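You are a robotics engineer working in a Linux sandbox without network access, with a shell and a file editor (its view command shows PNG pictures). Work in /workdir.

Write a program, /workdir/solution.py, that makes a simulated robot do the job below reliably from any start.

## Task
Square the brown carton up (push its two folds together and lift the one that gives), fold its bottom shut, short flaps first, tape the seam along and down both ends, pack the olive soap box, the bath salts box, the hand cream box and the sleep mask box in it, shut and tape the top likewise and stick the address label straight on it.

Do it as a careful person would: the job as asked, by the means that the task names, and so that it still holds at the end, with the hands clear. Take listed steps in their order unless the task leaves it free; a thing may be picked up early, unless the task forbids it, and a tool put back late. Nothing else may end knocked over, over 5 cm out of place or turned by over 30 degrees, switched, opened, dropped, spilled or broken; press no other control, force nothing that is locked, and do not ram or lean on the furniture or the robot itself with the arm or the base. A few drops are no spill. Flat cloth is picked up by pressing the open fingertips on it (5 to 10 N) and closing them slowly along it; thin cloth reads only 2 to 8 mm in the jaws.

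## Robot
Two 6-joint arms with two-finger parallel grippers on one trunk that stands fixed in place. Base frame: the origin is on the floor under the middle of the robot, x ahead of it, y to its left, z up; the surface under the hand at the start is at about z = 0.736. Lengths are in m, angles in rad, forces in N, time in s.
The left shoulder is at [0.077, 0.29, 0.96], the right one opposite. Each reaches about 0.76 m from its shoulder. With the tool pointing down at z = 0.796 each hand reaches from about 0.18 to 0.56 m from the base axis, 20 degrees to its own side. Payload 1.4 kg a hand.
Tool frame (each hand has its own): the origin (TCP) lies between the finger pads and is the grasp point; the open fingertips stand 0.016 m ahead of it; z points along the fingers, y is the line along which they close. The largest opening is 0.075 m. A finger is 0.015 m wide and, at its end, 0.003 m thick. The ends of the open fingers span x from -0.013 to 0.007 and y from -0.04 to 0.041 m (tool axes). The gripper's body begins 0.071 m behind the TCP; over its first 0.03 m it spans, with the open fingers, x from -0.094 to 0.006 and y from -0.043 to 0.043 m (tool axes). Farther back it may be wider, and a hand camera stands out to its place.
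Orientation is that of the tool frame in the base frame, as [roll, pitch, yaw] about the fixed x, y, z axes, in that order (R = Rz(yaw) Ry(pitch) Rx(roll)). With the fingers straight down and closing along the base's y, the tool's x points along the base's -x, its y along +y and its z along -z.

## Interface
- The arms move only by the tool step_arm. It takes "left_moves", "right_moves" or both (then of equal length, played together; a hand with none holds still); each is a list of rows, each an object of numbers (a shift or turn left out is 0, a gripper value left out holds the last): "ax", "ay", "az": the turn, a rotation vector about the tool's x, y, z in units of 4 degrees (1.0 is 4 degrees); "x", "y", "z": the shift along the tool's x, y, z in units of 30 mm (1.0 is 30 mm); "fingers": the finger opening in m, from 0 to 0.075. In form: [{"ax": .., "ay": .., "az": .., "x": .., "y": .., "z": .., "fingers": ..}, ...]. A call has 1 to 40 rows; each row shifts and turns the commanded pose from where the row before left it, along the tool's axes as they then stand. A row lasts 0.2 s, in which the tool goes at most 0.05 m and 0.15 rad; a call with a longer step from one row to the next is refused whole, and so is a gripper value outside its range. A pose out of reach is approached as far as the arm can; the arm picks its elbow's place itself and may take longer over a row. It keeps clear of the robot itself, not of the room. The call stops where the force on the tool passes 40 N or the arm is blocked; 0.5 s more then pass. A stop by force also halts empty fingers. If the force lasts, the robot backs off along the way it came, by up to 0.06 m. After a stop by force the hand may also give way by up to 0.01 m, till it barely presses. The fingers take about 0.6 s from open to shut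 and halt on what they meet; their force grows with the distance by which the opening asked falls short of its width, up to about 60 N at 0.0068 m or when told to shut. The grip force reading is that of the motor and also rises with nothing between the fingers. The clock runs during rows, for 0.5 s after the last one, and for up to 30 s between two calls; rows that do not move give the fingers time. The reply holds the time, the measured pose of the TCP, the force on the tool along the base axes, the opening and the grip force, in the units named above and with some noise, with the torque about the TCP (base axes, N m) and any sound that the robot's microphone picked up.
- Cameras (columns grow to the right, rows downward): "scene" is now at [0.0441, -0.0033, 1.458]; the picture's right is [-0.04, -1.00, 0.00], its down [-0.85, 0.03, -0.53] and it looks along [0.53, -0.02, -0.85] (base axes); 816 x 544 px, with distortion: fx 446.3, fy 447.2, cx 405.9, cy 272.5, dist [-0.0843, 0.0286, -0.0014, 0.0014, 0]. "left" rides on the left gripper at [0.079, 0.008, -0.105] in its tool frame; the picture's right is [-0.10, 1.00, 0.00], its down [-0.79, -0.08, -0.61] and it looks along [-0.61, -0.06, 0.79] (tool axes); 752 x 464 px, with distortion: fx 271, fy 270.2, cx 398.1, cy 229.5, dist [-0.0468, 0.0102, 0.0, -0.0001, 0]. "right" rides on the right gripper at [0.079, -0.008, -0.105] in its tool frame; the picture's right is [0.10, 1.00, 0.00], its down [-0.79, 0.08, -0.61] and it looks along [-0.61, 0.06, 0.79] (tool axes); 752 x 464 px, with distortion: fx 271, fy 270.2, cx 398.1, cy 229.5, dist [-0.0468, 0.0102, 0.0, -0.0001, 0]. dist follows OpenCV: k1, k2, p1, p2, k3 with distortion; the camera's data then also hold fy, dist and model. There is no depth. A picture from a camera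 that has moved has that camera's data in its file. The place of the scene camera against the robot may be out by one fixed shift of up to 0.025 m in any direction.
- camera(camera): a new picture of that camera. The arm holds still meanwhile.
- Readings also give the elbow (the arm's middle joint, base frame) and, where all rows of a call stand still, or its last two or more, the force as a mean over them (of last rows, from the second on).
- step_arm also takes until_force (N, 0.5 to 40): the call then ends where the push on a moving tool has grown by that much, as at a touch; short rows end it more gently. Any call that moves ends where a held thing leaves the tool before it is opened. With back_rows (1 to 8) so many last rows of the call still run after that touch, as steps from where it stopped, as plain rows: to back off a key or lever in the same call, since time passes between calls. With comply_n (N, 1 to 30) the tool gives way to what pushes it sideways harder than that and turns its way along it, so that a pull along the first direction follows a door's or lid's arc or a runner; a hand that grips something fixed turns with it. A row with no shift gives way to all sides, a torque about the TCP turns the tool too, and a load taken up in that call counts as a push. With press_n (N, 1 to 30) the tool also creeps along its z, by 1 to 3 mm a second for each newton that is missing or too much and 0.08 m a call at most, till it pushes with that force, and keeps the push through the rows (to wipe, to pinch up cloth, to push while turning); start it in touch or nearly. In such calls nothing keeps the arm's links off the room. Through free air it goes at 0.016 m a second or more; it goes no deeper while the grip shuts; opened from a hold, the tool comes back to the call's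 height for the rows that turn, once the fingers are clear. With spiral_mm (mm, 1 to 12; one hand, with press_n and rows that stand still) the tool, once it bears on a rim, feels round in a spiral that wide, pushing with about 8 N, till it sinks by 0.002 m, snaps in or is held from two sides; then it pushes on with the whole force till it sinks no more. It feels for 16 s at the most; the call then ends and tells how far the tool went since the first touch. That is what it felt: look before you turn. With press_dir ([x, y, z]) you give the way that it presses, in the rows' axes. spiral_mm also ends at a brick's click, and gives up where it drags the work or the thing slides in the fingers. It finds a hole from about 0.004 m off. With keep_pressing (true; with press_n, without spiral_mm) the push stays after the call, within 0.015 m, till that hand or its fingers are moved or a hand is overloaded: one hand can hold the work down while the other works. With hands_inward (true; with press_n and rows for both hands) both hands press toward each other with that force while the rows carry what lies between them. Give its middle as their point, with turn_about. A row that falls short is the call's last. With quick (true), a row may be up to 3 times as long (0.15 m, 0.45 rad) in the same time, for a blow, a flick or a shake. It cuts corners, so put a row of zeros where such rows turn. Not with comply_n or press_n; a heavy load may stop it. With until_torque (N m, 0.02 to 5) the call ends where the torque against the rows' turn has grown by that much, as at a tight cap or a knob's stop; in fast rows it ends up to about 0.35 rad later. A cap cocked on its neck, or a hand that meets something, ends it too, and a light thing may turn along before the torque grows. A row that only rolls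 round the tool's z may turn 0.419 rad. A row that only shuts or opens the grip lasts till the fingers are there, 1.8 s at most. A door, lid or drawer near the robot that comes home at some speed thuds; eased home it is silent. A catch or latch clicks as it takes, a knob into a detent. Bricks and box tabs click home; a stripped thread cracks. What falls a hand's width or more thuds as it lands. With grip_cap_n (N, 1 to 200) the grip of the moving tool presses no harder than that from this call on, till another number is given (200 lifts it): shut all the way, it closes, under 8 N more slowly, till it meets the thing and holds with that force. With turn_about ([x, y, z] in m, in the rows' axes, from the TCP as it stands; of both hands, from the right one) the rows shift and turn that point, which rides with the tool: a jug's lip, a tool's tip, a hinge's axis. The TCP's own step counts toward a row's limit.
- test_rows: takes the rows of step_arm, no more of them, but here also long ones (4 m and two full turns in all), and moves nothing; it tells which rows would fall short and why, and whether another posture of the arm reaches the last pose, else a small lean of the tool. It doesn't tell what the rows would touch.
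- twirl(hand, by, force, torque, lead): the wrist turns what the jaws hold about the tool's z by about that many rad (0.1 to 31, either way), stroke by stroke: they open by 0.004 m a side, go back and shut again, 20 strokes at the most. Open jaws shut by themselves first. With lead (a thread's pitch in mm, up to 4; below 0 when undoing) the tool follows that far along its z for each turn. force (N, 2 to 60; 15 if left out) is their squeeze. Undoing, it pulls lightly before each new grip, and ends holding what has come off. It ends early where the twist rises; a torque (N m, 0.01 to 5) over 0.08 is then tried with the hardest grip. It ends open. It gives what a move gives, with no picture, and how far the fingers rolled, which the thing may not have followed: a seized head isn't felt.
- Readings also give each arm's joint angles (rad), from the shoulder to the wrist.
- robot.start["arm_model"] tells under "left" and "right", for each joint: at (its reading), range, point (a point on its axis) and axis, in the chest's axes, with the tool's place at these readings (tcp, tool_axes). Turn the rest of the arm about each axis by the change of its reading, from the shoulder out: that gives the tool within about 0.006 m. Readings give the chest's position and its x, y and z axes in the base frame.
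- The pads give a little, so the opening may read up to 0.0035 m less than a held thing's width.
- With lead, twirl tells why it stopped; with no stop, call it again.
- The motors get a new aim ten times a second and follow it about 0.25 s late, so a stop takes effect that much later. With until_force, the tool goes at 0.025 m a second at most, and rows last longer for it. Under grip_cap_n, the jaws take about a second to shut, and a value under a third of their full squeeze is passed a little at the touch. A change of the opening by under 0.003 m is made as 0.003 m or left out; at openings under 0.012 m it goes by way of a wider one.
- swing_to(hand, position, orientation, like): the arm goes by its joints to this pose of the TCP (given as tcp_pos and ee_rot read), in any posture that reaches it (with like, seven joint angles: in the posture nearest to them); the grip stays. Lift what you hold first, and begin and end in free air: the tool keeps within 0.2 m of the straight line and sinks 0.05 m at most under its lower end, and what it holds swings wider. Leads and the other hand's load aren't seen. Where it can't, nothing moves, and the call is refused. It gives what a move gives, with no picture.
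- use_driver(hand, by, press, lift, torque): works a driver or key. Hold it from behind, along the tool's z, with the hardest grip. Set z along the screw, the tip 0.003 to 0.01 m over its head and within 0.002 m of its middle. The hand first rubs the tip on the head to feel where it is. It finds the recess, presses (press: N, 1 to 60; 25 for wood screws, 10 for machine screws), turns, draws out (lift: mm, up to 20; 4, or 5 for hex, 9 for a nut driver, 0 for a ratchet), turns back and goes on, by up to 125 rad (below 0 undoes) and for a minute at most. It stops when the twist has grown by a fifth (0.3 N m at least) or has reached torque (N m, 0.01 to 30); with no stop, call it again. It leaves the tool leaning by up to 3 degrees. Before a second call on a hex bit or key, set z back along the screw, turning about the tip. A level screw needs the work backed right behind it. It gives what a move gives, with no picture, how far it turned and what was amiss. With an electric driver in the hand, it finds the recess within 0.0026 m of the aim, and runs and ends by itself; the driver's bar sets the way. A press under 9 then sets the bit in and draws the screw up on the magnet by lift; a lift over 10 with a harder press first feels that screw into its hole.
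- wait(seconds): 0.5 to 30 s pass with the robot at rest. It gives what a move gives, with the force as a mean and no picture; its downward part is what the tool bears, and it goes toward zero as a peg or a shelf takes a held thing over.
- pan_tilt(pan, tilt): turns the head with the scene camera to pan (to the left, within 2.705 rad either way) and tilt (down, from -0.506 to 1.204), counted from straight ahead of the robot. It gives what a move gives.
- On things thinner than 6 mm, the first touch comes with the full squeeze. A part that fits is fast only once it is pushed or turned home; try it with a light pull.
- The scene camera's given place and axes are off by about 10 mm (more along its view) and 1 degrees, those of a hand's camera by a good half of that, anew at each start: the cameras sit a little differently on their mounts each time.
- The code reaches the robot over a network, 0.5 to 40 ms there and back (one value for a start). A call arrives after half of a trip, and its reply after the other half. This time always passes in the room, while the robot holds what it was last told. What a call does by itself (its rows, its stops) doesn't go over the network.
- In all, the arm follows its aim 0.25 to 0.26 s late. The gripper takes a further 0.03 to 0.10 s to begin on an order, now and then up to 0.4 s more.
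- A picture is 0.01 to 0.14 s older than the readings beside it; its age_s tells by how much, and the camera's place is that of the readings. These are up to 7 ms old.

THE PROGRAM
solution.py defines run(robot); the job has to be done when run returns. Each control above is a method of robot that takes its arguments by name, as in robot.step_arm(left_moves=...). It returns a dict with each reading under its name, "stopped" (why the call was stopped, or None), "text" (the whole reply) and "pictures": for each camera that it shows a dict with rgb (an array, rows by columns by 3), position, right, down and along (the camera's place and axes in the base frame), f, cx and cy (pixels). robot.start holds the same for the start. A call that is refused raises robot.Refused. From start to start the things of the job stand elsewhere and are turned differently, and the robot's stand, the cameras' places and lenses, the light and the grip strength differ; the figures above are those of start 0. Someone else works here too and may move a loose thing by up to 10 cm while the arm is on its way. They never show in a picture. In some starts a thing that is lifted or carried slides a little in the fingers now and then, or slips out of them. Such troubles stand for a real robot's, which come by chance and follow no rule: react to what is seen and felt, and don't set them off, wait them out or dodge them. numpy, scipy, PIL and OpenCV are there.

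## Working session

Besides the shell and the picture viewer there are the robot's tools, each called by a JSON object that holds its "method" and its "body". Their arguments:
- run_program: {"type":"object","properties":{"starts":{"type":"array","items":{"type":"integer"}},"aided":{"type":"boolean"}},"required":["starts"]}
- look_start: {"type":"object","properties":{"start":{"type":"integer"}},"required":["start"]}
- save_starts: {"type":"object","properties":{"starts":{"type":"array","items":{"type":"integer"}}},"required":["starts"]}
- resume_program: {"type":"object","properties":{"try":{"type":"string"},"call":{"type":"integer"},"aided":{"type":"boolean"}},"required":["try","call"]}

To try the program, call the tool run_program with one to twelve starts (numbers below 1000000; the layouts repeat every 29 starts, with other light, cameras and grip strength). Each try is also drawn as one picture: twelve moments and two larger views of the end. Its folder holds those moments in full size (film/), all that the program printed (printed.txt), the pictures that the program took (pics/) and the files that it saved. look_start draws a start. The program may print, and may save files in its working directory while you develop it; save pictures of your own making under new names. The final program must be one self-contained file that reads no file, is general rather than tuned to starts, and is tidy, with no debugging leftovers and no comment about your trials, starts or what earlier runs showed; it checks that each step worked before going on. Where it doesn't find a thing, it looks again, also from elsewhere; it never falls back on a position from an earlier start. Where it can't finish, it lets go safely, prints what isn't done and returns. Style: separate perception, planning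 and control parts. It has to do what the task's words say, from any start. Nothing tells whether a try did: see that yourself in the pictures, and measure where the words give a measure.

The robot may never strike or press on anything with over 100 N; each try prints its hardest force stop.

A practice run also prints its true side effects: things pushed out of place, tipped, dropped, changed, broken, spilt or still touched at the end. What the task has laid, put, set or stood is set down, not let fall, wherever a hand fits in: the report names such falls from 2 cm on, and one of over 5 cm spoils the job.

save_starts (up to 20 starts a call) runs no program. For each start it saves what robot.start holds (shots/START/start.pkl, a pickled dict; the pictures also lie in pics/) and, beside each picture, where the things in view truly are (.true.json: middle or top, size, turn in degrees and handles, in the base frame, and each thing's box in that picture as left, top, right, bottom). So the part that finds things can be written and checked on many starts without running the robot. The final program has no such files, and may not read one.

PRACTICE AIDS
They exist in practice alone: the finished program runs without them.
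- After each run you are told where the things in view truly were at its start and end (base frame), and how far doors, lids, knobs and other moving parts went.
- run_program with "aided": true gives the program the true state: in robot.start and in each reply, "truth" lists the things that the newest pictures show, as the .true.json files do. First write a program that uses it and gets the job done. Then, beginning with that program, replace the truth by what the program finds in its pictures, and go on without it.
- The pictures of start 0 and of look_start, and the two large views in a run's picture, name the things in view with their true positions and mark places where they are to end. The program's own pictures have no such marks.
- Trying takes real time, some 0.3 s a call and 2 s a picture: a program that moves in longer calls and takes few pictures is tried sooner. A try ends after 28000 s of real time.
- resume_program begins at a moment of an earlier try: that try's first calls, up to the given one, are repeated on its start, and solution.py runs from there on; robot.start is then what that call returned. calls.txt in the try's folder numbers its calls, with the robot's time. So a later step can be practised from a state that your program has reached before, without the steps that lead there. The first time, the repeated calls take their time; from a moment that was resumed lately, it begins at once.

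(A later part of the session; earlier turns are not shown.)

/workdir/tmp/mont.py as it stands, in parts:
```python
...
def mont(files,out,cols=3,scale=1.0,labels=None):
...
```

{"method": "run_program", "body": {"starts": [113,114,115,116,117,118,119,120,121,122,123,124]}}

```text
start 113: the program ran to its end; ended at 1188 s after 668 calls; force stops 0; side effects: none; picture: runs/103_start113/film.png
truly, at the start (base frame, m): brown carton middle [0.463, -0.106, 0.735], turned -90.0 degrees; olive soap box middle [0.316, 0.056, 0.748], turned -87.0 degrees; brown carton inside top [0.419, -0.106, 0.817], turned -90.0 degrees; bath salts box middle [0.342, 0.287, 0.753], turned 131.0 degrees; hand cream box middle [0.391, 0.167, 0.748], turned -179.0 degrees; sleep mask box middle [0.483, 0.236, 0.746], turned 81.0 degrees; address label middle [0.589, 0.086, 0.808], turned -99.0 degrees; brown carton left bottom flap middle [0.376, -0.076, 0.742], turned to 0.0 degrees (shut 90.0, open 0.0); brown carton front bottom flap middle [0.372, -0.106, 0.735], turned to 0.0 degrees (shut 90.0, open 0.0); brown carton left wall middle [0.463, -0.076, 0.742], turned to 2.0 degrees (shut 90.0, open 0.0); twine spool middle [0.429, 0.353, 0.777], turned -88.0 degrees; brown carton back bottom flap middle [0.372, -0.266, 0.745], turned to 0.0 degrees (shut 90.0, open 0.0); brown carton left top flap middle [0.551, -0.076, 0.742], turned to 0.0 degrees (shut 90.0, open 0.0); brown carton back wall middle [0.464, -0.266, 0.745], turned to 178.0 degrees (shut 90.0, open 0.0); brown carton front top flap middle [0.555, -0.106, 0.735], turned to 0.0 degrees (shut 90.0, open 0.0); label feeder middle [0.614, 0.082, 0.771], turned -99.0 degrees
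truly, at the end (base frame, m): brown carton middle [0.494, -0.122, 0.786], turned -58.0 degrees; address label middle [0.394, -0.18, 0.838], turned -147.0 degrees; brown carton right top flap middle [0.462, -0.226, 0.832], turned to 90.0 degrees (shut 90.0, open 0.0); red tape gun middle [0.575, -0.52, 0.762], turned -12.0 degrees; note pad middle [0.456, -0.717, 0.739], turned -96.0 degrees; brown carton back top flap middle [0.391, -0.188, 0.836], turned to 90.3 degrees (shut 90.0, open 0.0); brown carton right wall middle [0.484, -0.261, 0.786], turned to 89.1 degrees (shut 90.0, open 0.0); brown carton back wall middle [0.356, -0.209, 0.786], turned to 90.9 degrees (shut 90.0, open 0.0); brown carton front top flap middle [0.46, -0.143, 0.836], turned to 90.2 degrees (shut 90.0, open 0.0)
truly, parts that move: brown carton left bottom flap turns from 90 (shut) to 0 (open) degrees: 0 at the start, -38.5 to 131.7 on the way, 89.7 at the end; brown carton front bottom flap turns from 90 (shut) to 0 (open) degrees: 0 at the start, -3.6 to 90.3 on the way, 90 at the end; brown carton left wall turns from 90 (shut) to 0 (open) degrees: 2 at the start, 2 to 131.6 on the way, 89.1 at the end; brown carton back bottom flap turns from 90 (shut) to 0 (open) degrees: 0 at the start, -1.5 to 90.3 on the way, 90 at the end; brown carton left top flap turns from 90 (shut) to 0 (open) degrees: 0 at the start, -3 to 131.2 on the way, 90 at the end; brown carton back wall turns from 90 (shut) to 0 (open) degrees: 178 at the start, 48.4 to 178 on the way, 90.9 at the end; brown carton front top flap turns from 90 (shut) to 0 (open) degrees: 0 at the start, -2.4 to 90.3 on the way, 90.2 at the end; brown carton back top flap turns from 90 (shut) to 0 (open) degrees: 0 at the start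, -2.6 to 90.3 on the way, 90.3 at the end
All done.

start 114: the program ran to its end; ended at 1633 s after 946 calls; force stops 0; side effects: none; picture: runs/103_start114/film.png
truly, at the start (base frame, m): brown carton middle [0.491, -0.218, 0.735], turned -114.0 degrees; olive soap box middle [0.293, 0.009, 0.75], turned -36.0 degrees; brown carton inside top [0.45, -0.2, 0.817], turned -114.0 degrees; bath salts box middle [0.297, 0.198, 0.755], turned 178.0 degrees; hand cream box middle [0.438, 0.024, 0.75], turned -84.0 degrees; sleep mask box middle [0.428, 0.132, 0.747], turned 9.0 degrees; address label middle [0.547, 0.047, 0.809], turned -119.0 degrees; brown carton front bottom flap middle [0.407, -0.181, 0.735], turned to 0.0 degrees (shut 90.0, open 0.0); brown carton left bottom flap middle [0.422, -0.155, 0.742], turned to 0.0 degrees (shut 90.0, open 0.0); brown carton back bottom flap middle [0.343, -0.328, 0.745], turned to 0.0 degrees (shut 90.0, open 0.0); twine spool middle [0.396, 0.257, 0.779], turned -91.0 degrees; brown carton right bottom flap middle [0.335, -0.357, 0.738], turned to -0.0 degrees (shut 90.0, open 0.0); brown carton left wall middle [0.503, -0.19, 0.742], turned to 2.0 degrees (shut 90.0, open 0.0); brown carton back wall middle [0.427, -0.364, 0.745], turned to 178.0 degrees (shut 90.0, open 0.0); label feeder middle [0.57, 0.035, 0.771], turned -119.0 degrees; brown carton left top flap middle [0.583, -0.225, 0.742], turned to 0.0 degrees (shut 90.0, open 0.0)
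truly, at the end (base frame, m): brown carton middle [0.486, -0.117, 0.786], turned -57.0 degrees; address label middle [0.391, -0.184, 0.838], turned -147.0 degrees; red tape gun middle [0.512, -0.594, 0.762], turned 1.0 degrees; brown carton right top flap middle [0.456, -0.222, 0.833], turned to 89.9 degrees (shut 90.0, open 0.0); brown carton right wall middle [0.478, -0.256, 0.786], turned to 89.2 degrees (shut 90.0, open 0.0); brown carton back top flap middle [0.384, -0.186, 0.836], turned to 90.2 degrees (shut 90.0, open 0.0); brown carton back wall middle [0.35, -0.208, 0.786], turned to 90.8 degrees (shut 90.0, open 0.0); note pad middle [0.361, -0.812, 0.739], turned -99.0 degrees; brown carton front top flap middle [0.452, -0.139, 0.836], turned to 90.2 degrees (shut 90.0, open 0.0); twine spool middle [0.396, 0.257, 0.779], turned -91.0 degrees
truly, parts that move: brown carton front bottom flap turns from 90 (shut) to 0 (open) degrees: 0 at the start, -3.5 to 90.3 on the way, 90 at the end; brown carton left bottom flap turns from 90 (shut) to 0 (open) degrees: 0 at the start, -41.9 to 133.4 on the way, 89.7 at the end; brown carton back bottom flap turns from 90 (shut) to 0 (open) degrees: 0 at the start, -4.1 to 90.3 on the way, 90 at the end; brown carton right bottom flap turns from 90 (shut) to 0 (open) degrees: -0 at the start, -5.5 to 126.3 on the way, 89.7 at the end; brown carton left wall turns from 90 (shut) to 0 (open) degrees: 2 at the start, 2 to 132.8 on the way, 89.2 at the end; brown carton back wall turns from 90 (shut) to 0 (open) degrees: 178 at the start, 47.2 to 178 on the way, 90.8 at the end; brown carton left top flap turns from 90 (shut) to 0 (open) degrees: 0 at the start, -2.3 to 132.6 on the way, 89.9 at the end; brown carton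 front top flap turns from 90 (shut) to 0 (open) degrees: 0 at the start, -3.5 to 90.3 on the way, 90.2 at the end
Trouble with packing the olive soap box: an arm was stopped: out of reach.
Trouble with packing the olive soap box: an arm was stopped: out of reach.
Trouble with packing the olive soap box: an arm was stopped: out of reach.
Trouble with packing the olive soap box: an arm was stopped: out of reach.
Trouble with packing the bath salts box: the bath salts box is not where it was.
All done.

start 115: the program ran to its end; ended at 1651 s after 891 calls; force stops 0; side effects: none; picture: runs/103_start115/film.png
truly, at the start (base frame, m): brown carton middle [0.471, -0.213, 0.744], turned -80.0 degrees; olive soap box middle [0.5, 0.076, 0.758], turned 79.0 degrees; brown carton inside top [0.427, -0.22, 0.826], turned -80.0 degrees; bath salts box middle [0.37, -0.016, 0.763], turned -117.0 degrees; hand cream box middle [0.474, -0.027, 0.758], turned 146.0 degrees; sleep mask box middle [0.72, 0.098, 0.756], turned 148.0 degrees; address label middle [0.595, -0.009, 0.818], turned -97.0 degrees; brown carton front bottom flap middle [0.381, -0.228, 0.744], turned to 0.0 degrees (shut 90.0, open 0.0); brown carton left bottom flap middle [0.379, -0.198, 0.751], turned to 0.0 degrees (shut 90.0, open 0.0); brown carton back bottom flap middle [0.407, -0.386, 0.754], turned to 0.0 degrees (shut 90.0, open 0.0); brown carton left wall middle [0.466, -0.183, 0.751], turned to 2.0 degrees (shut 90.0, open 0.0); brown carton back wall middle [0.497, -0.37, 0.754], turned to 178.0 degrees (shut 90.0, open 0.0); brown carton left top flap middle [0.552, -0.168, 0.751], turned to 0.0 degrees (shut 90.0, open 0.0); brown carton front top flap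 middle [0.561, -0.198, 0.744], turned to 0.0 degrees (shut 90.0, open 0.0); brown carton back top flap middle [0.588, -0.355, 0.754], turned to 0.0 degrees (shut 90.0, open 0.0); twine spool middle [0.508, 0.288, 0.789], turned -95.0 degrees
truly, at the end (base frame, m): brown carton middle [0.495, -0.216, 0.795], turned -82.0 degrees; address label middle [0.379, -0.23, 0.847], turned -172.0 degrees; brown carton right top flap middle [0.424, -0.298, 0.842], turned to 90.0 degrees (shut 90.0, open 0.0); brown carton right wall middle [0.43, -0.338, 0.795], turned to 89.8 degrees (shut 90.0, open 0.0); red tape gun middle [0.512, -0.556, 0.771], turned 17.0 degrees; brown carton back top flap middle [0.373, -0.234, 0.845], turned to 90.2 degrees (shut 90.0, open 0.0); brown carton front top flap middle [0.454, -0.222, 0.845], turned to 90.2 degrees (shut 90.0, open 0.0); brown carton back wall middle [0.333, -0.24, 0.795], turned to 90.2 degrees (shut 90.0, open 0.0); note pad middle [0.414, -0.778, 0.748], turned -103.0 degrees; brown carton left top flap middle [0.403, -0.157, 0.842], turned to 90.0 degrees (shut 90.0, open 0.0)
truly, parts that move: brown carton front bottom flap turns from 90 (shut) to 0 (open) degrees: 0 at the start, -4.2 to 90.3 on the way, 90 at the end; brown carton left bottom flap turns from 90 (shut) to 0 (open) degrees: 0 at the start, -40.8 to 128.4 on the way, 89.7 at the end; brown carton back bottom flap turns from 90 (shut) to 0 (open) degrees: 0 at the start, -1.7 to 90.3 on the way, 90 at the end; brown carton left wall turns from 90 (shut) to 0 (open) degrees: 2 at the start, 2 to 135 on the way, 89.8 at the end; brown carton back wall turns from 90 (shut) to 0 (open) degrees: 178 at the start, 45 to 178 on the way, 90.2 at the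 end; brown carton left top flap turns from 90 (shut) to 0 (open) degrees: 0 at the start, -0.4 to 129.9 on the way, 90 at the end; brown carton front top flap turns from 90 (shut) to 0 (open) degrees: 0 at the start, -3 to 90.3 on the way, 90.2 at the end; brown carton back top flap turns from 90 (shut) to 0 (open) degrees: 0 at the start, -3 to 90.3 on the way, 90.2 at the end
Trouble with shutting and taping the top: the left hand has slipped or is caught.
Trouble with shutting and taping the top: the left hand has slipped or is caught.
All done.

start 116: the program ran to its end; ended at 1224 s after 697 calls; force stops 0; side effects: none; picture: runs/103_start116/film.png
truly, at the start (base frame, m): brown carton middle [0.432, -0.17, 0.738], turned -104.0 degrees; olive soap box middle [0.35, 0.076, 0.752], turned 108.0 degrees; brown carton inside top [0.389, -0.159, 0.82], turned -104.0 degrees; bath salts box middle [0.347, 0.195, 0.757], turned -50.0 degrees; hand cream box middle [0.48, 0.068, 0.752], turned -93.0 degrees; sleep mask box middle [0.474, 0.229, 0.75], turned -176.0 degrees; address label middle [0.607, 0.041, 0.811], turned -107.0 degrees; brown carton left bottom flap middle [0.355, -0.119, 0.745], turned to 0.0 degrees (shut 90.0, open 0.0); brown carton front bottom flap middle [0.343, -0.148, 0.738], turned to 0.0 degrees (shut 90.0, open 0.0); brown carton left wall middle [0.439, -0.14, 0.745], turned to 2.0 degrees (shut 90.0, open 0.0); brown carton back bottom flap middle [0.305, -0.303, 0.747], turned to 0.0 degrees (shut 90.0, open 0.0); brown carton back wall middle [0.394, -0.325, 0.747], turned to 178.0 degrees (shut 90.0, open 0.0); brown carton left top flap middle [0.524, -0.161, 0.745], turned to 0.0 degrees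 (shut 90.0, open 0.0); brown carton front top flap middle [0.521, -0.192, 0.738], turned to 0.0 degrees (shut 90.0, open 0.0); twine spool middle [0.457, 0.327, 0.778], turned -95.0 degrees; brown carton back top flap middle [0.482, -0.347, 0.747], turned to 0.0 degrees (shut 90.0, open 0.0)
truly, at the end (base frame, m): brown carton middle [0.482, -0.129, 0.788], turned -60.0 degrees; address label middle [0.389, -0.187, 0.841], turned -147.0 degrees; red tape gun middle [0.448, -0.529, 0.765], turned 14.0 degrees; brown carton right top flap middle [0.448, -0.233, 0.835], turned to 90.0 degrees (shut 90.0, open 0.0); brown carton right wall middle [0.468, -0.268, 0.788], turned to 89.3 degrees (shut 90.0, open 0.0); brown carton back top flap middle [0.377, -0.193, 0.839], turned to 90.2 degrees (shut 90.0, open 0.0); note pad middle [0.351, -0.738, 0.742], turned -103.0 degrees; brown carton back wall middle [0.342, -0.214, 0.789], turned to 90.7 degrees (shut 90.0, open 0.0); brown carton front top flap middle [0.447, -0.15, 0.839], turned to 90.2 degrees (shut 90.0, open 0.0); toilet roll middle [0.579, -0.768, 0.784], turned -65.0 degrees
truly, parts that move: brown carton left bottom flap turns from 90 (shut) to 0 (open) degrees: 0 at the start, -38.2 to 130.1 on the way, 89.7 at the end; brown carton front bottom flap turns from 90 (shut) to 0 (open) degrees: 0 at the start, -2.6 to 90.3 on the way, 90 at the end; brown carton left wall turns from 90 (shut) to 0 (open) degrees: 2 at the start, 2 to 131.2 on the way, 89.3 at the end; brown carton back bottom flap turns from 90 (shut) to 0 (open) degrees: 0 at the start, -1.5 to 90.3 on the way, 90 at the end; brown carton back wall turns from 90 (shut) to 0 (open) degrees: 178 at the start, 48.8 to 178 on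 the way, 90.7 at the end; brown carton left top flap turns from 90 (shut) to 0 (open) degrees: 0 at the start, -1.5 to 126.7 on the way, 90 at the end; brown carton front top flap turns from 90 (shut) to 0 (open) degrees: 0 at the start, -3 to 90.3 on the way, 90.2 at the end; brown carton back top flap turns from 90 (shut) to 0 (open) degrees: 0 at the start, -2.2 to 90.3 on the way, 90.2 at the end
Trouble with packing the olive soap box: an arm was stopped: stopped in row 4 (right hand): the held thing left the tool; the commanded pose is now the measured one.
All done.

start 117: the program ran to its end; ended at 1206 s after 662 calls; force stops 0; side effects: none; picture: runs/103_start117/film.png
truly, at the start (base frame, m): brown carton middle [0.458, -0.155, 0.733], turned -73.0 degrees; olive soap box middle [0.402, 0.045, 0.746], turned -75.0 degrees; brown carton inside top [0.415, -0.168, 0.815], turned -73.0 degrees; bath salts box middle [0.312, 0.086, 0.75], turned -59.0 degrees; hand cream box middle [0.317, 0.202, 0.746], turned 105.0 degrees; sleep mask box middle [0.444, 0.127, 0.744], turned -176.0 degrees; address label middle [0.562, 0.077, 0.807], turned -121.0 degrees; brown carton left bottom flap middle [0.365, -0.152, 0.74], turned to 0.0 degrees (shut 90.0, open 0.0); brown carton front bottom flap middle [0.37, -0.182, 0.733], turned to 0.0 degrees (shut 90.0, open 0.0); twine spool middle [0.411, 0.301, 0.776], turned -89.0 degrees; brown carton left wall middle [0.449, -0.127, 0.74], turned to 2.0 degrees (shut 90.0, open 0.0); brown carton back bottom flap middle [0.417, -0.335, 0.743], turned to 0.0 degrees (shut 90.0, open 0.0); brown carton left top flap middle [0.533, -0.101, 0.74], turned to 0.0 degrees (shut 90.0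, open 0.0); brown carton back wall middle [0.504, -0.308, 0.743], turned to 178.0 degrees (shut 90.0, open 0.0); label feeder middle [0.584, 0.064, 0.769], turned -121.0 degrees; brown carton front top flap middle [0.545, -0.129, 0.733], turned to 0.0 degrees (shut 90.0, open 0.0)
truly, at the end (base frame, m): brown carton middle [0.497, -0.122, 0.784], turned -60.0 degrees; address label middle [0.399, -0.182, 0.836], turned -149.0 degrees; red tape gun middle [0.509, -0.517, 0.761], turned 27.0 degrees; brown carton right top flap middle [0.462, -0.226, 0.831], turned to 90.0 degrees (shut 90.0, open 0.0); brown carton right wall middle [0.483, -0.261, 0.784], turned to 89.1 degrees (shut 90.0, open 0.0); brown carton back top flap middle [0.392, -0.186, 0.834], turned to 90.2 degrees (shut 90.0, open 0.0); brown carton back wall middle [0.357, -0.206, 0.784], turned to 90.9 degrees (shut 90.0, open 0.0); note pad middle [0.414, -0.769, 0.738], turned -97.0 degrees; brown carton front top flap middle [0.462, -0.142, 0.834], turned to 90.2 degrees (shut 90.0, open 0.0)
truly, parts that move: brown carton left bottom flap turns from 90 (shut) to 0 (open) degrees: 0 at the start, -40.2 to 131.9 on the way, 89.7 at the end; brown carton front bottom flap turns from 90 (shut) to 0 (open) degrees: 0 at the start, -3.2 to 90.3 on the way, 90 at the end; brown carton left wall turns from 90 (shut) to 0 (open) degrees: 2 at the start, 2 to 131.6 on the way, 89.1 at the end; brown carton back bottom flap turns from 90 (shut) to 0 (open) degrees: 0 at the start, -1.7 to 90.3 on the way, 90 at the end; brown carton left top flap turns from 90 (shut) to 0 (open) degrees: 0 at the start, -0.4 to 133.9 on the way, 90 at the end; brown carton back wall turns from 90 (shut) to 0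 (open) degrees: 178 at the start, 48.4 to 178 on the way, 90.9 at the end; brown carton front top flap turns from 90 (shut) to 0 (open) degrees: 0 at the start, -1.9 to 90.3 on the way, 90.2 at the end; brown carton back top flap turns from 90 (shut) to 0 (open) degrees: 0 at the start, -2.7 to 90.3 on the way, 90.2 at the end
All done.

start 118: the program ran to its end; ended at 999 s after 485 calls; force stops 0; side effects: none; picture: runs/103_start118/film.png
truly, at the start (base frame, m): brown carton middle [0.534, -0.117, 0.742], turned -97.0 degrees; olive soap box middle [0.438, 0.153, 0.756], turned 140.0 degrees; brown carton inside top [0.489, -0.112, 0.824], turned -97.0 degrees; bath salts box middle [0.462, 0.265, 0.761], turned -42.0 degrees; hand cream box middle [0.529, 0.102, 0.756], turned -77.0 degrees; sleep mask box middle [0.625, 0.31, 0.754], turned -54.0 degrees; address label middle [0.644, 0.173, 0.816], turned -111.0 degrees; brown carton front bottom flap middle [0.443, -0.106, 0.742], turned to 0.0 degrees (shut 90.0, open 0.0); brown carton left bottom flap middle [0.451, -0.077, 0.749], turned to 0.0 degrees (shut 90.0, open 0.0); brown carton back bottom flap middle [0.423, -0.265, 0.752], turned to 0.0 degrees (shut 90.0, open 0.0); brown carton right bottom flap middle [0.423, -0.295, 0.745], turned to -0.0 degrees (shut 90.0, open 0.0); brown carton left wall middle [0.537, -0.087, 0.749], turned to 2.0 degrees (shut 90.0, open 0.0); brown carton back wall middle [0.514, -0.276, 0.752], turned to 178.0 degrees (shut 90.0, open 0.0); twine spool middle [0.523, 0.396, 0.783], turned -86.0 degrees; brown carton left top flap middle [0.624, -0.098, 0.749], turned to 0.0 degrees (shut 90.0, open 0.0); brown carton front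 top flap middle [0.624, -0.129, 0.742], turned to 0.0 degrees (shut 90.0, open 0.0)
truly, at the end (base frame, m): brown carton middle [0.495, -0.277, 0.132], turned -145.0 degrees; olive soap box middle [0.438, 0.153, 0.756], turned 140.0 degrees; brown carton inside top [0.541, -0.345, 0.177], turned -145.0 degrees; bath salts box middle [0.462, 0.265, 0.761], turned -42.0 degrees; hand cream box middle [0.527, 0.079, 0.756], turned -77.0 degrees; sleep mask box middle [0.625, 0.31, 0.754], turned -54.0 degrees; address label middle [0.644, 0.173, 0.816], turned -111.0 degrees; note pad middle [0.588, -0.672, 0.747], turned -94.0 degrees
truly, parts that move: brown carton front bottom flap turns from 90 (shut) to 0 (open) degrees: 0 at the start, -3.6 to 90.3 on the way, 90.2 at the end; brown carton left bottom flap turns from 90 (shut) to 0 (open) degrees: 0 at the start, -40.3 to 132 on the way, 89.9 at the end; brown carton back bottom flap turns from 90 (shut) to 0 (open) degrees: 0 at the start, -1.4 to 90.3 on the way, 90.2 at the end; brown carton right bottom flap turns from 90 (shut) to 0 (open) degrees: -0 at the start, -5.6 to 132.2 on the way, 89.9 at the end; brown carton left wall turns from 90 (shut) to 0 (open) degrees: 2 at the start, 2 to 131.3 on the way, 87.8 at the end; brown carton back wall turns from 90 (shut) to 0 (open) degrees: 178 at the start, 48.7 to 178 on the way, 92.2 at the end; brown carton left top flap turns from 90 (shut) to 0 (open) degrees: 0 at the start, -0.9 to 12.7 on the way, 11.6 at the end; brown carton front top flap turns from 90 (shut) to 0 (open) degrees: 0 at the start, -0.2 to 4.8 on the way, 1.2 at the end
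Trouble with turning the carton over: it does not stand on its bottom.
Trouble with turning the carton over: the right hand has slipped or is caught.
Trouble with turning the carton over: the carton is not to be seen.
Trouble with turning the carton over: the carton is not to be seen.
Trouble with turning the carton over: the carton is not to be seen.
Trouble with turning the carton over: the carton is not to be seen.
Trouble with turning the carton over: the carton is not to be seen.
Trouble with turning the carton over: the carton is not to be seen.
Not done: turning the carton over, packing the olive soap box, packing the bath salts box, packing the hand cream box, packing the sleep mask box, shutting and taping the top, sticking the label on.

start 119: the program ran to its end; ended at 1478 s after 807 calls; force stops 0; side effects: none; picture: runs/103_start119/film.png
truly, at the start (base frame, m): olive soap box middle [0.38, 0.002, 0.749], turned 7.0 degrees; brown carton inside top [0.358, -0.271, 0.819], turned -98.0 degrees; bath salts box middle [0.526, 0.123, 0.754], turned 6.0 degrees; hand cream box middle [0.365, -0.089, 0.749], turned 144.0 degrees; sleep mask box middle [0.411, 0.133, 0.748], turned 153.0 degrees; address label middle [0.631, -0.038, 0.81], turned -83.0 degrees; brown carton left bottom flap middle [0.32, -0.235, 0.744], turned to 0.0 degrees (shut 90.0, open 0.0); brown carton front bottom flap middle [0.312, -0.264, 0.737], turned to 0.0 degrees (shut 90.0, open 0.0); brown carton left wall middle [0.407, -0.247, 0.744], turned to 2.0 degrees (shut 90.0, open 0.0); brown carton back bottom flap middle [0.29, -0.423, 0.747], turned to 0.0 degrees (shut 90.0, open 0.0); twine spool middle [0.481, 0.225, 0.777], turned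 -96.0 degrees; brown carton back wall middle [0.381, -0.435, 0.747], turned to 178.0 degrees (shut 90.0, open 0.0); brown carton left top flap middle [0.493, -0.259, 0.744], turned to 0.0 degrees (shut 90.0, open 0.0); brown carton front top flap middle [0.493, -0.289, 0.737], turned to 0.0 degrees (shut 90.0, open 0.0); brown carton back top flap middle [0.471, -0.448, 0.747], turned to 0.0 degrees (shut 90.0, open 0.0); red tape gun middle [0.433, -0.627, 0.764], turned 5.0 degrees
truly, at the end (base frame, m): brown carton middle [0.464, -0.14, 0.788], turned -65.0 degrees; address label middle [0.363, -0.183, 0.84], turned -153.0 degrees; red tape gun middle [0.434, -0.626, 0.764], turned 6.0 degrees; brown carton right top flap middle [0.42, -0.241, 0.834], turned to 90.0 degrees (shut 90.0, open 0.0); brown carton right wall middle [0.438, -0.277, 0.788], turned to 89.1 degrees (shut 90.0, open 0.0); brown carton back top flap middle [0.354, -0.195, 0.838], turned to 90.2 degrees (shut 90.0, open 0.0); brown carton back wall middle [0.317, -0.212, 0.788], turned to 90.9 degrees (shut 90.0, open 0.0); brown carton front top flap middle [0.427, -0.157, 0.838], turned to 90.2 degrees (shut 90.0, open 0.0); note pad middle [0.353, -0.838, 0.741], turned -104.0 degrees
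truly, parts that move: brown carton left bottom flap turns from 90 (shut) to 0 (open) degrees: 0 at the start, -50 to 126.9 on the way, 89.7 at the end; brown carton front bottom flap turns from 90 (shut) to 0 (open) degrees: 0 at the start, -3.1 to 90.3 on the way, 90 at the end; brown carton left wall turns from 90 (shut) to 0 (open) degrees: 2 at the start, 2 to 135 on the way, 89.1 at the end; brown carton back bottom flap turns from 90 (shut) to 0 (open) degrees: 0 at the start, -1.8 to 90.3 on the way, 90 at the end; brown carton back wall turns from 90 (shut) to 0 (open) degrees: 178 at the start, 45 to 178 on the way, 90.9 at the end; brown carton left top flap turns from 90 (shut) to 0 (open) degrees: 0 at the start, -2.1 to 125.4 on the way, 90 at the end; brown carton front top flap turns from 90 (shut) to 0 (open) degrees: 0 at the start, -3.1 to 90.3 on the way, 90.2 at the end; brown carton back top flap turns from 90 (shut) to 0 (open) degrees: 0 at the start, -2.3 to 90.3 on the way, 90.2 at the end
Trouble with shutting and taping the top: the left hand has slipped or is caught.
All done.

start 120: the program ran to its end; ended at 1327 s after 734 calls; force stops 0; side effects: none; picture: runs/103_start120/film.png
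truly, at the start (base frame, m): brown carton middle [0.474, -0.181, 0.741], turned -88.0 degrees; olive soap box middle [0.349, -0.011, 0.755], turned 148.0 degrees; brown carton inside top [0.429, -0.182, 0.822], turned -88.0 degrees; bath salts box middle [0.313, 0.107, 0.76], turned 126.0 degrees; hand cream box middle [0.467, 0.001, 0.755], turned -37.0 degrees; sleep mask box middle [0.471, 0.157, 0.753], turned 58.0 degrees; address label middle [0.582, 0.032, 0.814], turned -88.0 degrees; brown carton left bottom flap middle [0.385, -0.154, 0.747], turned to 0.0 degrees (shut 90.0, open 0.0); brown carton front bottom flap middle [0.382, -0.184, 0.741], turned to 0.0 degrees (shut 90.0, open 0.0); twine spool middle [0.439, 0.278, 0.78], turned -88.0 degrees; brown carton left wall middle [0.473, -0.151, 0.747], turned to 2.0 degrees (shut 90.0, open 0.0); brown carton back bottom flap middle [0.387, -0.344, 0.75], turned to 0.0 degrees (shut 90.0, open 0.0); brown carton back wall middle [0.479, -0.341, 0.75], turned to 178.0 degrees (shut 90.0, open 0.0); brown carton left top flap middle [0.56, -0.148, 0.747], turned to 0.0 degrees (shut 90.0, open 0.0); brown carton front top flap middle [0.565, -0.178, 0.741], turned to 0.0 degrees (shut 90.0, open 0.0); brown carton back top flap middle [0.57, -0.338, 0.75], turned to 0.0 degrees (shut 90.0, open 0.0)
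truly, at the end (base frame, m): brown carton middle [0.46, -0.192, 0.791], turned -82.0 degrees; address label middle [0.344, -0.21, 0.844], turned -172.0 degrees; brown carton right top flap middle [0.389, -0.275, 0.838], turned to 89.9 degrees (shut 90.0, open 0.0); brown carton right wall middle [0.395, -0.315, 0.791], turned to 89.7 degrees (shut 90.0, open 0.0); red tape gun middle [0.511, -0.566, 0.768], turned 7.0 degrees; brown carton back top flap middle [0.338, -0.211, 0.842], turned to 90.2 degrees (shut 90.0, open 0.0); brown carton front top flap middle [0.419, -0.198, 0.842], turned to 90.2 degrees (shut 90.0, open 0.0); brown carton back wall middle [0.298, -0.217, 0.791], turned to 90.3 degrees (shut 90.0, open 0.0); brown carton left top flap middle [0.368, -0.134, 0.838], turned to 89.9 degrees (shut 90.0, open 0.0); note pad middle [0.463, -0.792, 0.745], turned -96.0 degrees; twine spool middle [0.439, 0.278, 0.78], turned -88.0 degrees
truly, parts that move: brown carton left bottom flap turns from 90 (shut) to 0 (open) degrees: 0 at the start, -40.4 to 122.1 on the way, 89.7 at the end; brown carton front bottom flap turns from 90 (shut) to 0 (open) degrees: 0 at the start, -3.2 to 90.3 on the way, 90 at the end; brown carton left wall turns from 90 (shut) to 0 (open) degrees: 2 at the start, 2 to 133.1 on the way, 89.7 at the end; brown carton back bottom flap turns from 90 (shut) to 0 (open) degrees: 0 at the start, -1.9 to 90.3 on the way, 90 at the end; brown carton back wall turns from 90 (shut) to 0 (open) degrees: 178 at the start, 46.9 to 178 on the way, 90.3 at the end; brown carton left top flap turns from 90 (shut) to 0 (open) degrees: 0 at the start, -2.7 to 128.5 on the way, 89.9 at the end; brown carton front top flap turns from 90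 (shut) to 0 (open) degrees: 0 at the start, -4 to 90.3 on the way, 90.2 at the end; brown carton back top flap turns from 90 (shut) to 0 (open) degrees: 0 at the start, -3.1 to 90.3 on the way, 90.2 at the end
All done.

start 121: the program ran to its end; ended at 876 s after 613 calls; force stops 0; side effects: none; picture: runs/103_start121/film.png
truly, at the start (base frame, m): brown carton middle [0.502, -0.065, 0.738], turned -82.0 degrees; olive soap box middle [0.446, 0.149, 0.752], turned 52.0 degrees; brown carton inside top [0.458, -0.072, 0.819], turned -82.0 degrees; bath salts box middle [0.442, 0.331, 0.757], turned -39.0 degrees; hand cream box middle [0.545, 0.127, 0.752], turned 59.0 degrees; sleep mask box middle [0.636, 0.297, 0.75], turned -110.0 degrees; address label middle [0.663, 0.133, 0.811], turned -83.0 degrees; brown carton left bottom flap middle [0.411, -0.048, 0.744], turned to 0.0 degrees (shut 90.0, open 0.0); brown carton front bottom flap middle [0.412, -0.078, 0.738], turned to 0.0 degrees (shut 90.0, open 0.0); brown carton left wall middle [0.498, -0.036, 0.744], turned to 2.0 degrees (shut 90.0, open 0.0); brown carton back bottom flap middle [0.434, -0.237, 0.747], turned to 0.0 degrees (shut 90.0, open 0.0); brown carton back wall middle [0.524, -0.224, 0.747], turned to 178.0 degrees (shut 90.0, open 0.0); brown carton left top flap middle [0.585, -0.024, 0.744], turned to 0.0 degrees (shut 90.0, open 0.0); brown carton front top flap middle [0.593, -0.053, 0.738], turned to 0.0 degrees (shut 90.0, open 0.0); twine spool middle [0.547, 0.369, 0.783], turned -92.0 degrees; brown carton back top flap middle [0.615, -0.211, 0.747], turned to 0.0 degrees (shut 90.0, open 0.0)
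truly, at the end (base frame, m): brown carton middle [0.392, -0.241, 0.867], turned -56.0 degrees; olive soap box middle [0.446, 0.149, 0.752], turned 52.0 degrees; brown carton inside top [0.46, -0.196, 0.912], turned -56.0 degrees; bath salts box middle [0.442, 0.331, 0.757], turned -39.0 degrees; hand cream box middle [0.545, 0.127, 0.752], turned 59.0 degrees; sleep mask box middle [0.636, 0.297, 0.75], turned -110.0 degrees; address label middle [0.663, 0.133, 0.811], turned -83.0 degrees; brown carton right bottom flap middle [0.499, -0.255, 0.914], turned to 90.0 degrees (shut 90.0, open 0.0); brown carton front bottom flap middle [0.426, -0.219, 0.918], turned to 90.3 degrees (shut 90.0, open 0.0); brown carton right wall middle [0.522, -0.289, 0.867], turned to 89.8 degrees (shut 90.0, open 0.0); brown carton front top flap middle [0.392, -0.241, 0.776], turned to 1.0 degrees (shut 90.0, open 0.0); note pad middle [0.492, -0.699, 0.742], turned -100.0 degrees; brown carton right top flap middle [0.522, -0.289, 0.78], turned to 0.6 degrees (shut 90.0, open 0.0); brown carton back bottom flap middle [0.494, -0.173, 0.918], turned to 90.2 degrees (shut 90.0, open 0.0); brown carton left bottom flap middle [0.42, -0.137, 0.914], turned to 90.0 degrees (shut 90.0, open 0.0); red tape gun middle [0.641, -0.449, 0.765], turned -2.0 degrees
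truly, parts that move: brown carton left bottom flap turns from 90 (shut) to 0 (open) degrees: 0 at the start, -40.9 to 131.3 on the way, 90 at the end; brown carton front bottom flap turns from 90 (shut) to 0 (open) degrees: 0 at the start, -2.8 to 90.3 on the way, 90.3 at the end; brown carton left wall turns from 90 (shut) to 0 (open) degrees: 2 at the start, 2 to 132 on the way, 89.8 at the end; brown carton back bottom flap turns from 90 (shut) to 0 (open) degrees: 0 at the start, -1.4 to 90.3 on the way, 90.2 at the end; brown carton back wall turns from 90 (shut) to 0 (open) degrees: 178 at the start, 48 to 178 on the way, 90.2 at the end; brown carton left top flap turns from 90 (shut) to 0 (open) degrees: 0 at the start, -0.5 to 0 on the way, -0.5 at the end; brown carton front top flap turns from 90 (shut) to 0 (open) degrees: 0 at the start, 0 to 2.3 on the way, 1 at the end; brown carton back top flap turns from 90 (shut) to 0 (open) degrees: 0 at the start, -0.7 to 1.2 on the way, 0.1 at the end
Trouble with shutting and taping the bottom: the tape does not hold all the way.
Trouble with shutting and taping the bottom: the right hand has slipped or is caught.
Trouble with shutting and taping the bottom: the tape does not hold all the way.
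Trouble with shutting and taping the bottom: the arms have no room for it.
Trouble with shutting and taping the bottom: the arms have no room for it.
Trouble with shutting and taping the bottom: the arms have no room for it.
Trouble with shutting and taping the bottom: the arms have no room for it.
Trouble with shutting and taping the bottom: the arms have no room for it.
Not done: shutting and taping the bottom, turning the carton over, packing the olive soap box, packing the bath salts box, packing the hand cream box, packing the sleep mask box, shutting and taping the top, sticking the label on.

start 122: the program ran to its end; ended at 1287 s after 718 calls; force stops 0; side effects: none; picture: runs/103_start122/film.png
truly, at the start (base frame, m): brown carton middle [0.444, -0.179, 0.744], turned -72.0 degrees; olive soap box middle [0.492, 0.086, 0.756], turned -105.0 degrees; brown carton inside top [0.401, -0.193, 0.826], turned -72.0 degrees; bath salts box middle [0.337, 0.239, 0.761], turned -109.0 degrees; hand cream box middle [0.563, 0.266, 0.756], turned -83.0 degrees; sleep mask box middle [0.467, 0.19, 0.754], turned -73.0 degrees; address label middle [0.65, 0.01, 0.817], turned -68.0 degrees; brown carton left bottom flap middle [0.351, -0.177, 0.751], turned to 0.0 degrees (shut 90.0, open 0.0); brown carton front bottom flap middle [0.357, -0.207, 0.744], turned to 0.0 degrees (shut 90.0, open 0.0); brown carton left wall middle [0.434, -0.15, 0.751], turned to 2.0 degrees (shut 90.0, open 0.0); twine spool middle [0.447, 0.334, 0.789], turned -89.0 degrees; brown carton left top flap middle [0.517, -0.123, 0.751], turned to 0.0 degrees (shut 90.0, open 0.0); brown carton front top flap middle [0.53, -0.151, 0.744], turned to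 0.0 degrees (shut 90.0, open 0.0); brown carton back bottom flap middle [0.406, -0.359, 0.753], turned to 0.0 degrees (shut 90.0, open 0.0); brown carton back wall middle [0.493, -0.331, 0.753], turned to 178.0 degrees (shut 90.0, open 0.0); brown carton back top flap middle [0.58, -0.303, 0.753], turned to 0.0 degrees (shut 90.0, open 0.0)
truly, at the end (base frame, m): brown carton middle [0.492, -0.102, 0.794], turned -54.0 degrees; address label middle [0.402, -0.162, 0.847], turned -142.0 degrees; brown carton right top flap middle [0.469, -0.209, 0.841], turned to 89.9 degrees (shut 90.0, open 0.0); brown carton back top flap middle [0.394, -0.176, 0.845], turned to 90.2 degrees (shut 90.0, open 0.0); red tape gun middle [0.589, -0.502, 0.771], turned 10.0 degrees; brown carton right wall middle [0.493, -0.241, 0.795], turned to 89.1 degrees (shut 90.0, open 0.0); brown carton back wall middle [0.362, -0.2, 0.795], turned to 90.9 degrees (shut 90.0, open 0.0); note pad middle [0.464, -0.736, 0.748], turned -97.0 degrees; brown carton front top flap middle [0.459, -0.126, 0.845], turned to 90.2 degrees (shut 90.0, open 0.0)
truly, parts that move: brown carton left bottom flap turns from 90 (shut) to 0 (open) degrees: 0 at the start, -38.6 to 132.5 on the way, 89.7 at the end; brown carton front bottom flap turns from 90 (shut) to 0 (open) degrees: 0 at the start, -3.6 to 90.3 on the way, 90 at the end; brown carton left wall turns from 90 (shut) to 0 (open) degrees: 2 at the start, 2 to 130.9 on the way, 89.1 at the end; brown carton left top flap turns from 90 (shut) to 0 (open) degrees: 0 at the start, -2.6 to 126.6 on the way, 89.9 at the end; brown carton front top flap turns from 90 (shut) to 0 (open) degrees: 0 at the start, 0 to 90.3 on the way, 90.2 at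 the end; brown carton back bottom flap turns from 90 (shut) to 0 (open) degrees: 0 at the start, -1.4 to 90.3 on the way, 90 at the end; brown carton back wall turns from 90 (shut) to 0 (open) degrees: 178 at the start, 49.1 to 178 on the way, 90.9 at the end; brown carton back top flap turns from 90 (shut) to 0 (open) degrees: 0 at the start, -3.4 to 90.3 on the way, 90.2 at the end
All done.

start 123: the program ran to its end; ended at 1378 s after 746 calls; force stops 0; side effects: none; picture: runs/103_start123/film.png
truly, at the start (base frame, m): brown carton middle [0.39, -0.135, 0.744], turned -87.0 degrees; olive soap box middle [0.34, 0.112, 0.756], turned 162.0 degrees; brown carton inside top [0.345, -0.138, 0.826], turned -87.0 degrees; bath salts box middle [0.647, 0.137, 0.761], turned -68.0 degrees; hand cream box middle [0.493, 0.272, 0.756], turned 65.0 degrees; sleep mask box middle [0.347, 0.201, 0.754], turned -9.0 degrees; address label middle [0.444, 0.111, 0.817], turned -92.0 degrees; brown carton left wall middle [0.388, -0.105, 0.751], turned to 2.0 degrees (shut 90.0, open 0.0); brown carton left bottom flap middle [0.301, -0.11, 0.751], turned to 0.0 degrees (shut 90.0, open 0.0); brown carton front bottom flap middle [0.299, -0.14, 0.744], turned to 0.0 degrees (shut 90.0, open 0.0); brown carton back wall middle [0.398, -0.295, 0.754], turned to 178.0 degrees (shut 90.0, open 0.0); brown carton back bottom flap middle [0.306, -0.3, 0.754], turned to 0.0 degrees (shut 90.0, open 0.0); brown carton left top flap middle [0.476, -0.101, 0.751], turned to 0.0 degrees (shut 90.0, open 0.0); brown carton front top flap middle [0.481, -0.131, 0.744], turned to 0.0 degrees (shut 90.0, open 0.0); label feeder middle [0.47, 0.11, 0.78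], turned -92.0 degrees; brown carton back top flap middle [0.489, -0.291, 0.754], turned to 0.0 degrees (shut 90.0, open 0.0)
truly, at the end (base frame, m): brown carton middle [0.482, -0.113, 0.795], turned -57.0 degrees; address label middle [0.39, -0.179, 0.847], turned -145.0 degrees; red tape gun middle [0.543, -0.469, 0.771], turned 27.0 degrees; brown carton right top flap middle [0.452, -0.219, 0.841], turned to 90.0 degrees (shut 90.0, open 0.0); note pad middle [0.453, -0.704, 0.748], turned -96.0 degrees; brown carton right wall middle [0.474, -0.253, 0.795], turned to 89.2 degrees (shut 90.0, open 0.0); brown carton back top flap middle [0.379, -0.182, 0.845], turned to 90.3 degrees (shut 90.0, open 0.0); brown carton back wall middle [0.345, -0.204, 0.795], turned to 90.8 degrees (shut 90.0, open 0.0); brown carton front top flap middle [0.447, -0.136, 0.845], turned to 90.2 degrees (shut 90.0, open 0.0)
truly, parts that move: brown carton left wall turns from 90 (shut) to 0 (open) degrees: 2 at the start, 2 to 130.1 on the way, 89.2 at the end; brown carton left bottom flap turns from 90 (shut) to 0 (open) degrees: 0 at the start, -39.3 to 120.1 on the way, 89.7 at the end; brown carton front bottom flap turns from 90 (shut) to 0 (open) degrees: 0 at the start, -2.8 to 90.3 on the way, 90 at the end; brown carton back wall turns from 90 (shut) to 0 (open) degrees: 178 at the start, 49.9 to 178 on the way, 90.8 at the end; brown carton back bottom flap turns from 90 (shut) to 0 (open) degrees: 0 at the start, -1.1 to 90.3 on the way, 90 at the end; brown carton left top flap turns from 90 (shut) to 0 (open) degrees: 0 at the start, -3.1 to 120.9 on the way, 90 at the end; brown carton front top flap turns from 90 (shut) to 0 (open) degrees: 0 at the start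, -0.8 to 90.3 on the way, 90.2 at the end; brown carton back top flap turns from 90 (shut) to 0 (open) degrees: 0 at the start, -2.2 to 90.3 on the way, 90.3 at the end
Trouble with packing the bath salts box: the bath salts box is not where it was.
All done.

start 124: the program ran to its end; ended at 1109 s after 669 calls; force stops 0; side effects: none; picture: runs/103_start124/film.png
truly, at the start (base frame, m): brown carton middle [0.426, -0.206, 0.742], turned -73.0 degrees; olive soap box middle [0.433, 0.027, 0.755], turned 14.0 degrees; brown carton inside top [0.383, -0.219, 0.824], turned -73.0 degrees; bath salts box middle [0.295, -0.012, 0.76], turned -39.0 degrees; hand cream box middle [0.298, 0.099, 0.755], turned 53.0 degrees; sleep mask box middle [0.481, 0.177, 0.753], turned -131.0 degrees; address label middle [0.584, 0.041, 0.816], turned -110.0 degrees; brown carton left bottom flap middle [0.334, -0.202, 0.749], turned to 0.0 degrees (shut 90.0, open 0.0); brown carton front bottom flap middle [0.339, -0.232, 0.742], turned to 0.0 degrees (shut 90.0, open 0.0); brown carton left wall middle [0.417, -0.177, 0.749], turned to 2.0 degrees (shut 90.0, open 0.0); brown carton back bottom flap middle [0.385, -0.385, 0.752], turned to 0.0 degrees (shut 90.0, open 0.0); twine spool middle [0.392, 0.285, 0.781], turned -88.0 degrees; brown carton back wall middle [0.472, -0.359, 0.752], turned to 178.0 degrees (shut 90.0, open 0.0); brown carton left top flap middle [0.501, -0.152, 0.749], turned to 0.0 degrees (shut 90.0, open 0.0); brown carton front top flap middle [0.513, -0.179, 0.742], turned to 0.0 degrees (shut 90.0, open 0.0); brown carton back top flap middle [0.56, -0.332, 0.752], turned to 0.0 degrees (shut 90.0, open 0.0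)
truly, at the end (base frame, m): brown carton middle [0.445, -0.2, 0.793], turned -99.0 degrees; olive soap box middle [0.417, -0.165, 0.762], turned -98.0 degrees; bath salts box middle [0.295, -0.012, 0.76], turned -39.0 degrees; hand cream box middle [0.298, 0.099, 0.755], turned 53.0 degrees; sleep mask box middle [0.481, 0.177, 0.753], turned -131.0 degrees; address label middle [0.584, 0.041, 0.816], turned -110.0 degrees; brown carton right top flap middle [0.347, -0.3, 0.88], turned to 0.7 degrees (shut 90.0, open 0.0); brown carton right wall middle [0.347, -0.3, 0.793], turned to 89.0 degrees (shut 90.0, open 0.0); red tape gun middle [0.513, -0.552, 0.769], turned -8.0 degrees; brown carton front top flap middle [0.444, -0.2, 0.884], turned to 0.8 degrees (shut 90.0, open 0.0); brown carton back top flap middle [0.283, -0.178, 0.884], turned to 0.5 degrees (shut 90.0, open 0.0); brown carton right bottom flap middle [0.352, -0.26, 0.746], turned to 89.9 degrees (shut 90.0, open 0.0); note pad middle [0.412, -0.785, 0.746], turned -96.0 degrees; brown carton back wall middle [0.282, -0.178, 0.793], turned to 91.0 degrees (shut 90.0, open 0.0); brown carton front bottom flap middle [0.404, -0.194, 0.742], turned to 90.2 degrees (shut 90.0, open 0.0); twine spool middle [0.392, 0.285, 0.781], turned -88.0 degrees
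truly, parts that move: brown carton left bottom flap turns from 90 (shut) to 0 (open) degrees: 0 at the start, -45.9 to 131.6 on the way, 89.9 at the end; brown carton front bottom flap turns from 90 (shut) to 0 (open) degrees: 0 at the start, -3.3 to 90.3 on the way, 90.2 at the end; brown carton left wall turns from 90 (shut) to 0 (open) degrees: 2 at the start, 2 to 135 on the way, 89 at the end; brown carton back bottom flap turns from 90 (shut) to 0 (open) degrees: 0 at the start, -1.7 to 90.3 on the way, 90.2 at the end; brown carton back wall turns from 90 (shut) to 0 (open) degrees: 178 at the start, 45 to 178 on the way, 91 at the end; brown carton left top flap turns from 90 (shut) to 0 (open) degrees: 0 at the start, -0.6 to 0 on the way, -0.5 at the end; brown carton front top flap turns from 90 (shut) to 0 (open) degrees: 0 at the start, 0 to 1.6 on the way, 0.8 at the end; brown carton back top flap turns from 90 (shut) to 0 (open) degrees: 0 at the start, 0 to 3.5 on the way, 0.5 at the end
Trouble with packing the olive soap box: an arm was stopped: stopped in row 4 (right hand): the held thing left the tool; the commanded pose is now the measured one.
Trouble with packing the bath salts box: an arm was stopped: out of reach.
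Trouble with packing the bath salts box: an arm was stopped: out of reach.
Trouble with packing the bath salts box: an arm was stopped: out of reach.
Trouble with packing the bath salts box: an arm was stopped: out of reach.
Trouble with packing the bath salts box: an arm was stopped: out of reach.
Trouble with packing the bath salts box: an arm was stopped: out of reach.
Trouble with packing the bath salts box: an arm was stopped: out of reach.
Trouble with packing the bath salts box: an arm was stopped: out of reach.
Not done: packing the bath salts box, packing the hand cream box, packing the sleep mask box, shutting and taping the top, sticking the label on.
```

```bash
cd /workdir
ls runs/103_start118; ls runs/103_start118/pics | wc -l; ls runs/103_start118/pics | sed -n 200,206p; head -5 runs/103_start118/calls.txt; grep -v "camera$\|step_arm$" runs/103_start124/calls.txt | head -30; cat tmp/f1.py tmp/mont.py
```

```text
calls.txt
film
film.png
pics
printed.txt
solution.py
354
366_right.png
367_scene.json
367_scene.png
368_left.json
368_left.png
369_right.json
369_right.png
1 0.8 s swing_to
2 1.5 s swing_to
3 4.8 s step_arm
4 5.9 s pan_tilt
5 5.9 s camera
1 0.8 s swing_to
2 1.5 s swing_to
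4 5.2 s pan_tilt
346 657.9 s swing_to
347 658.6 s swing_to
407 746.8 s swing_to
408 747.5 s swing_to
439 792.4 s swing_to
440 793.1 s swing_to
473 839.7 s swing_to
474 840.4 s swing_to
507 887.0 s swing_to
508 887.7 s swing_to
543 933.8 s swing_to
544 934.5 s swing_to
579 980.5 s swing_to
580 981.2 s swing_to
615 1025.9 s swing_to
616 1026.6 s swing_to
646 1067.7 s swing_to
647 1068.4 s swing_to
import sys;sys.path.insert(0,'/workdir/dev')
from dev import *
"last scene picture of each try of a run"
ims=[];N=[]
for d in sorted(glob.glob('/workdir/runs/%s_*'%sys.argv[1])):
    f=sorted(glob.glob(d+'/pics/*_scene.png'),key=lambda f:int(os.path.basename(f).split('_')[0]))[-1]
    ims.append(cv2.resize(cv2.imread(f)[150:400,290:560],None,fx=1.3,fy=1.3,interpolation=cv2.INTER_CUBIC));N.append(int(d.split('start')[-1]))
mont(ims,'/workdir/tmp/m0.png',4,1,N)
import sys,numpy as np,cv2
def mont(files,out,cols=3,scale=1.0,labels=None):
    ims=[cv2.imread(f) if isinstance(f,str) else f for f in files]
    h=max(i.shape[0] for i in ims);w=max(i.shape[1] for i in ims)
    rows=(len(ims)+cols-1)//cols
    M=np.zeros((rows*h,cols*w,3),np.uint8)
    for k,i in enumerate(ims):
        r,c=divmod(k,cols)
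        M[r*h:r*h+i.shape[0],c*w:c*w+i.shape[1]]=i
        if labels: cv2.putText(M,str(labels[k]),(c*w+5,r*h+25),0,0.8,(0,255,255),2)
    if scale!=1: M=cv2.resize(M,None,fx=scale,fy=scale,interpolation=cv2.INTER_AREA)
    cv2.imwrite(out,M)
```

```bash
cd /workdir && cat > tmp/p.py <<'E'
"p.py RUN_startS a b camera cols zoom [crop]: montage of the pictures of an unaided try"
import sys,glob,os,cv2
sys.path.insert(0,'/workdir/tmp');from mont import mont
d,a,b,cam,cols,z=sys.argv[1:7];x0,y0,x1,y1=map(int,(sys.argv[7] if len(sys.argv)>7 else '0,0,999,999').split(','))
F=[(int(os.path.basename(f).split('_')[0]),f) for c in cam.split(',') for f in glob.glob('/workdir/runs/%s/pics/*_%s.png'%(d,c))]
F=sorted(x for x in F if int(a)<=x[0]<=int(b))
mont([cv2.resize(cv2.imread(f)[y0:y1,x0:x1],None,fx=float(z),fy=float(z),interpolation=cv2.INTER_AREA if float(z)<1 else cv2.INTER_CUBIC) for n,f in F],'/workdir/tmp/m0.png',int(cols),1,[n for n,f in F])
E
ls runs/103_start118/pics/*scene.png | sed 's/.*\///; s/_.*//' | tr '\n' ' '; rm -f tmp/m0.png; python3 tmp/p.py 103_start118 285 400 scene 4 0.8 200,100,680,480
```

```text
000 006 063 073 101 108 120 143 149 161 168 185 191 212 228 234 242 248 252 292 295 303 318 325 338 345 358 361 364 367 370 373 376 379 386 400 408 415 417 425 432 434 442 449 451 459 466 468 476 483 485 493 500 505 516 
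```

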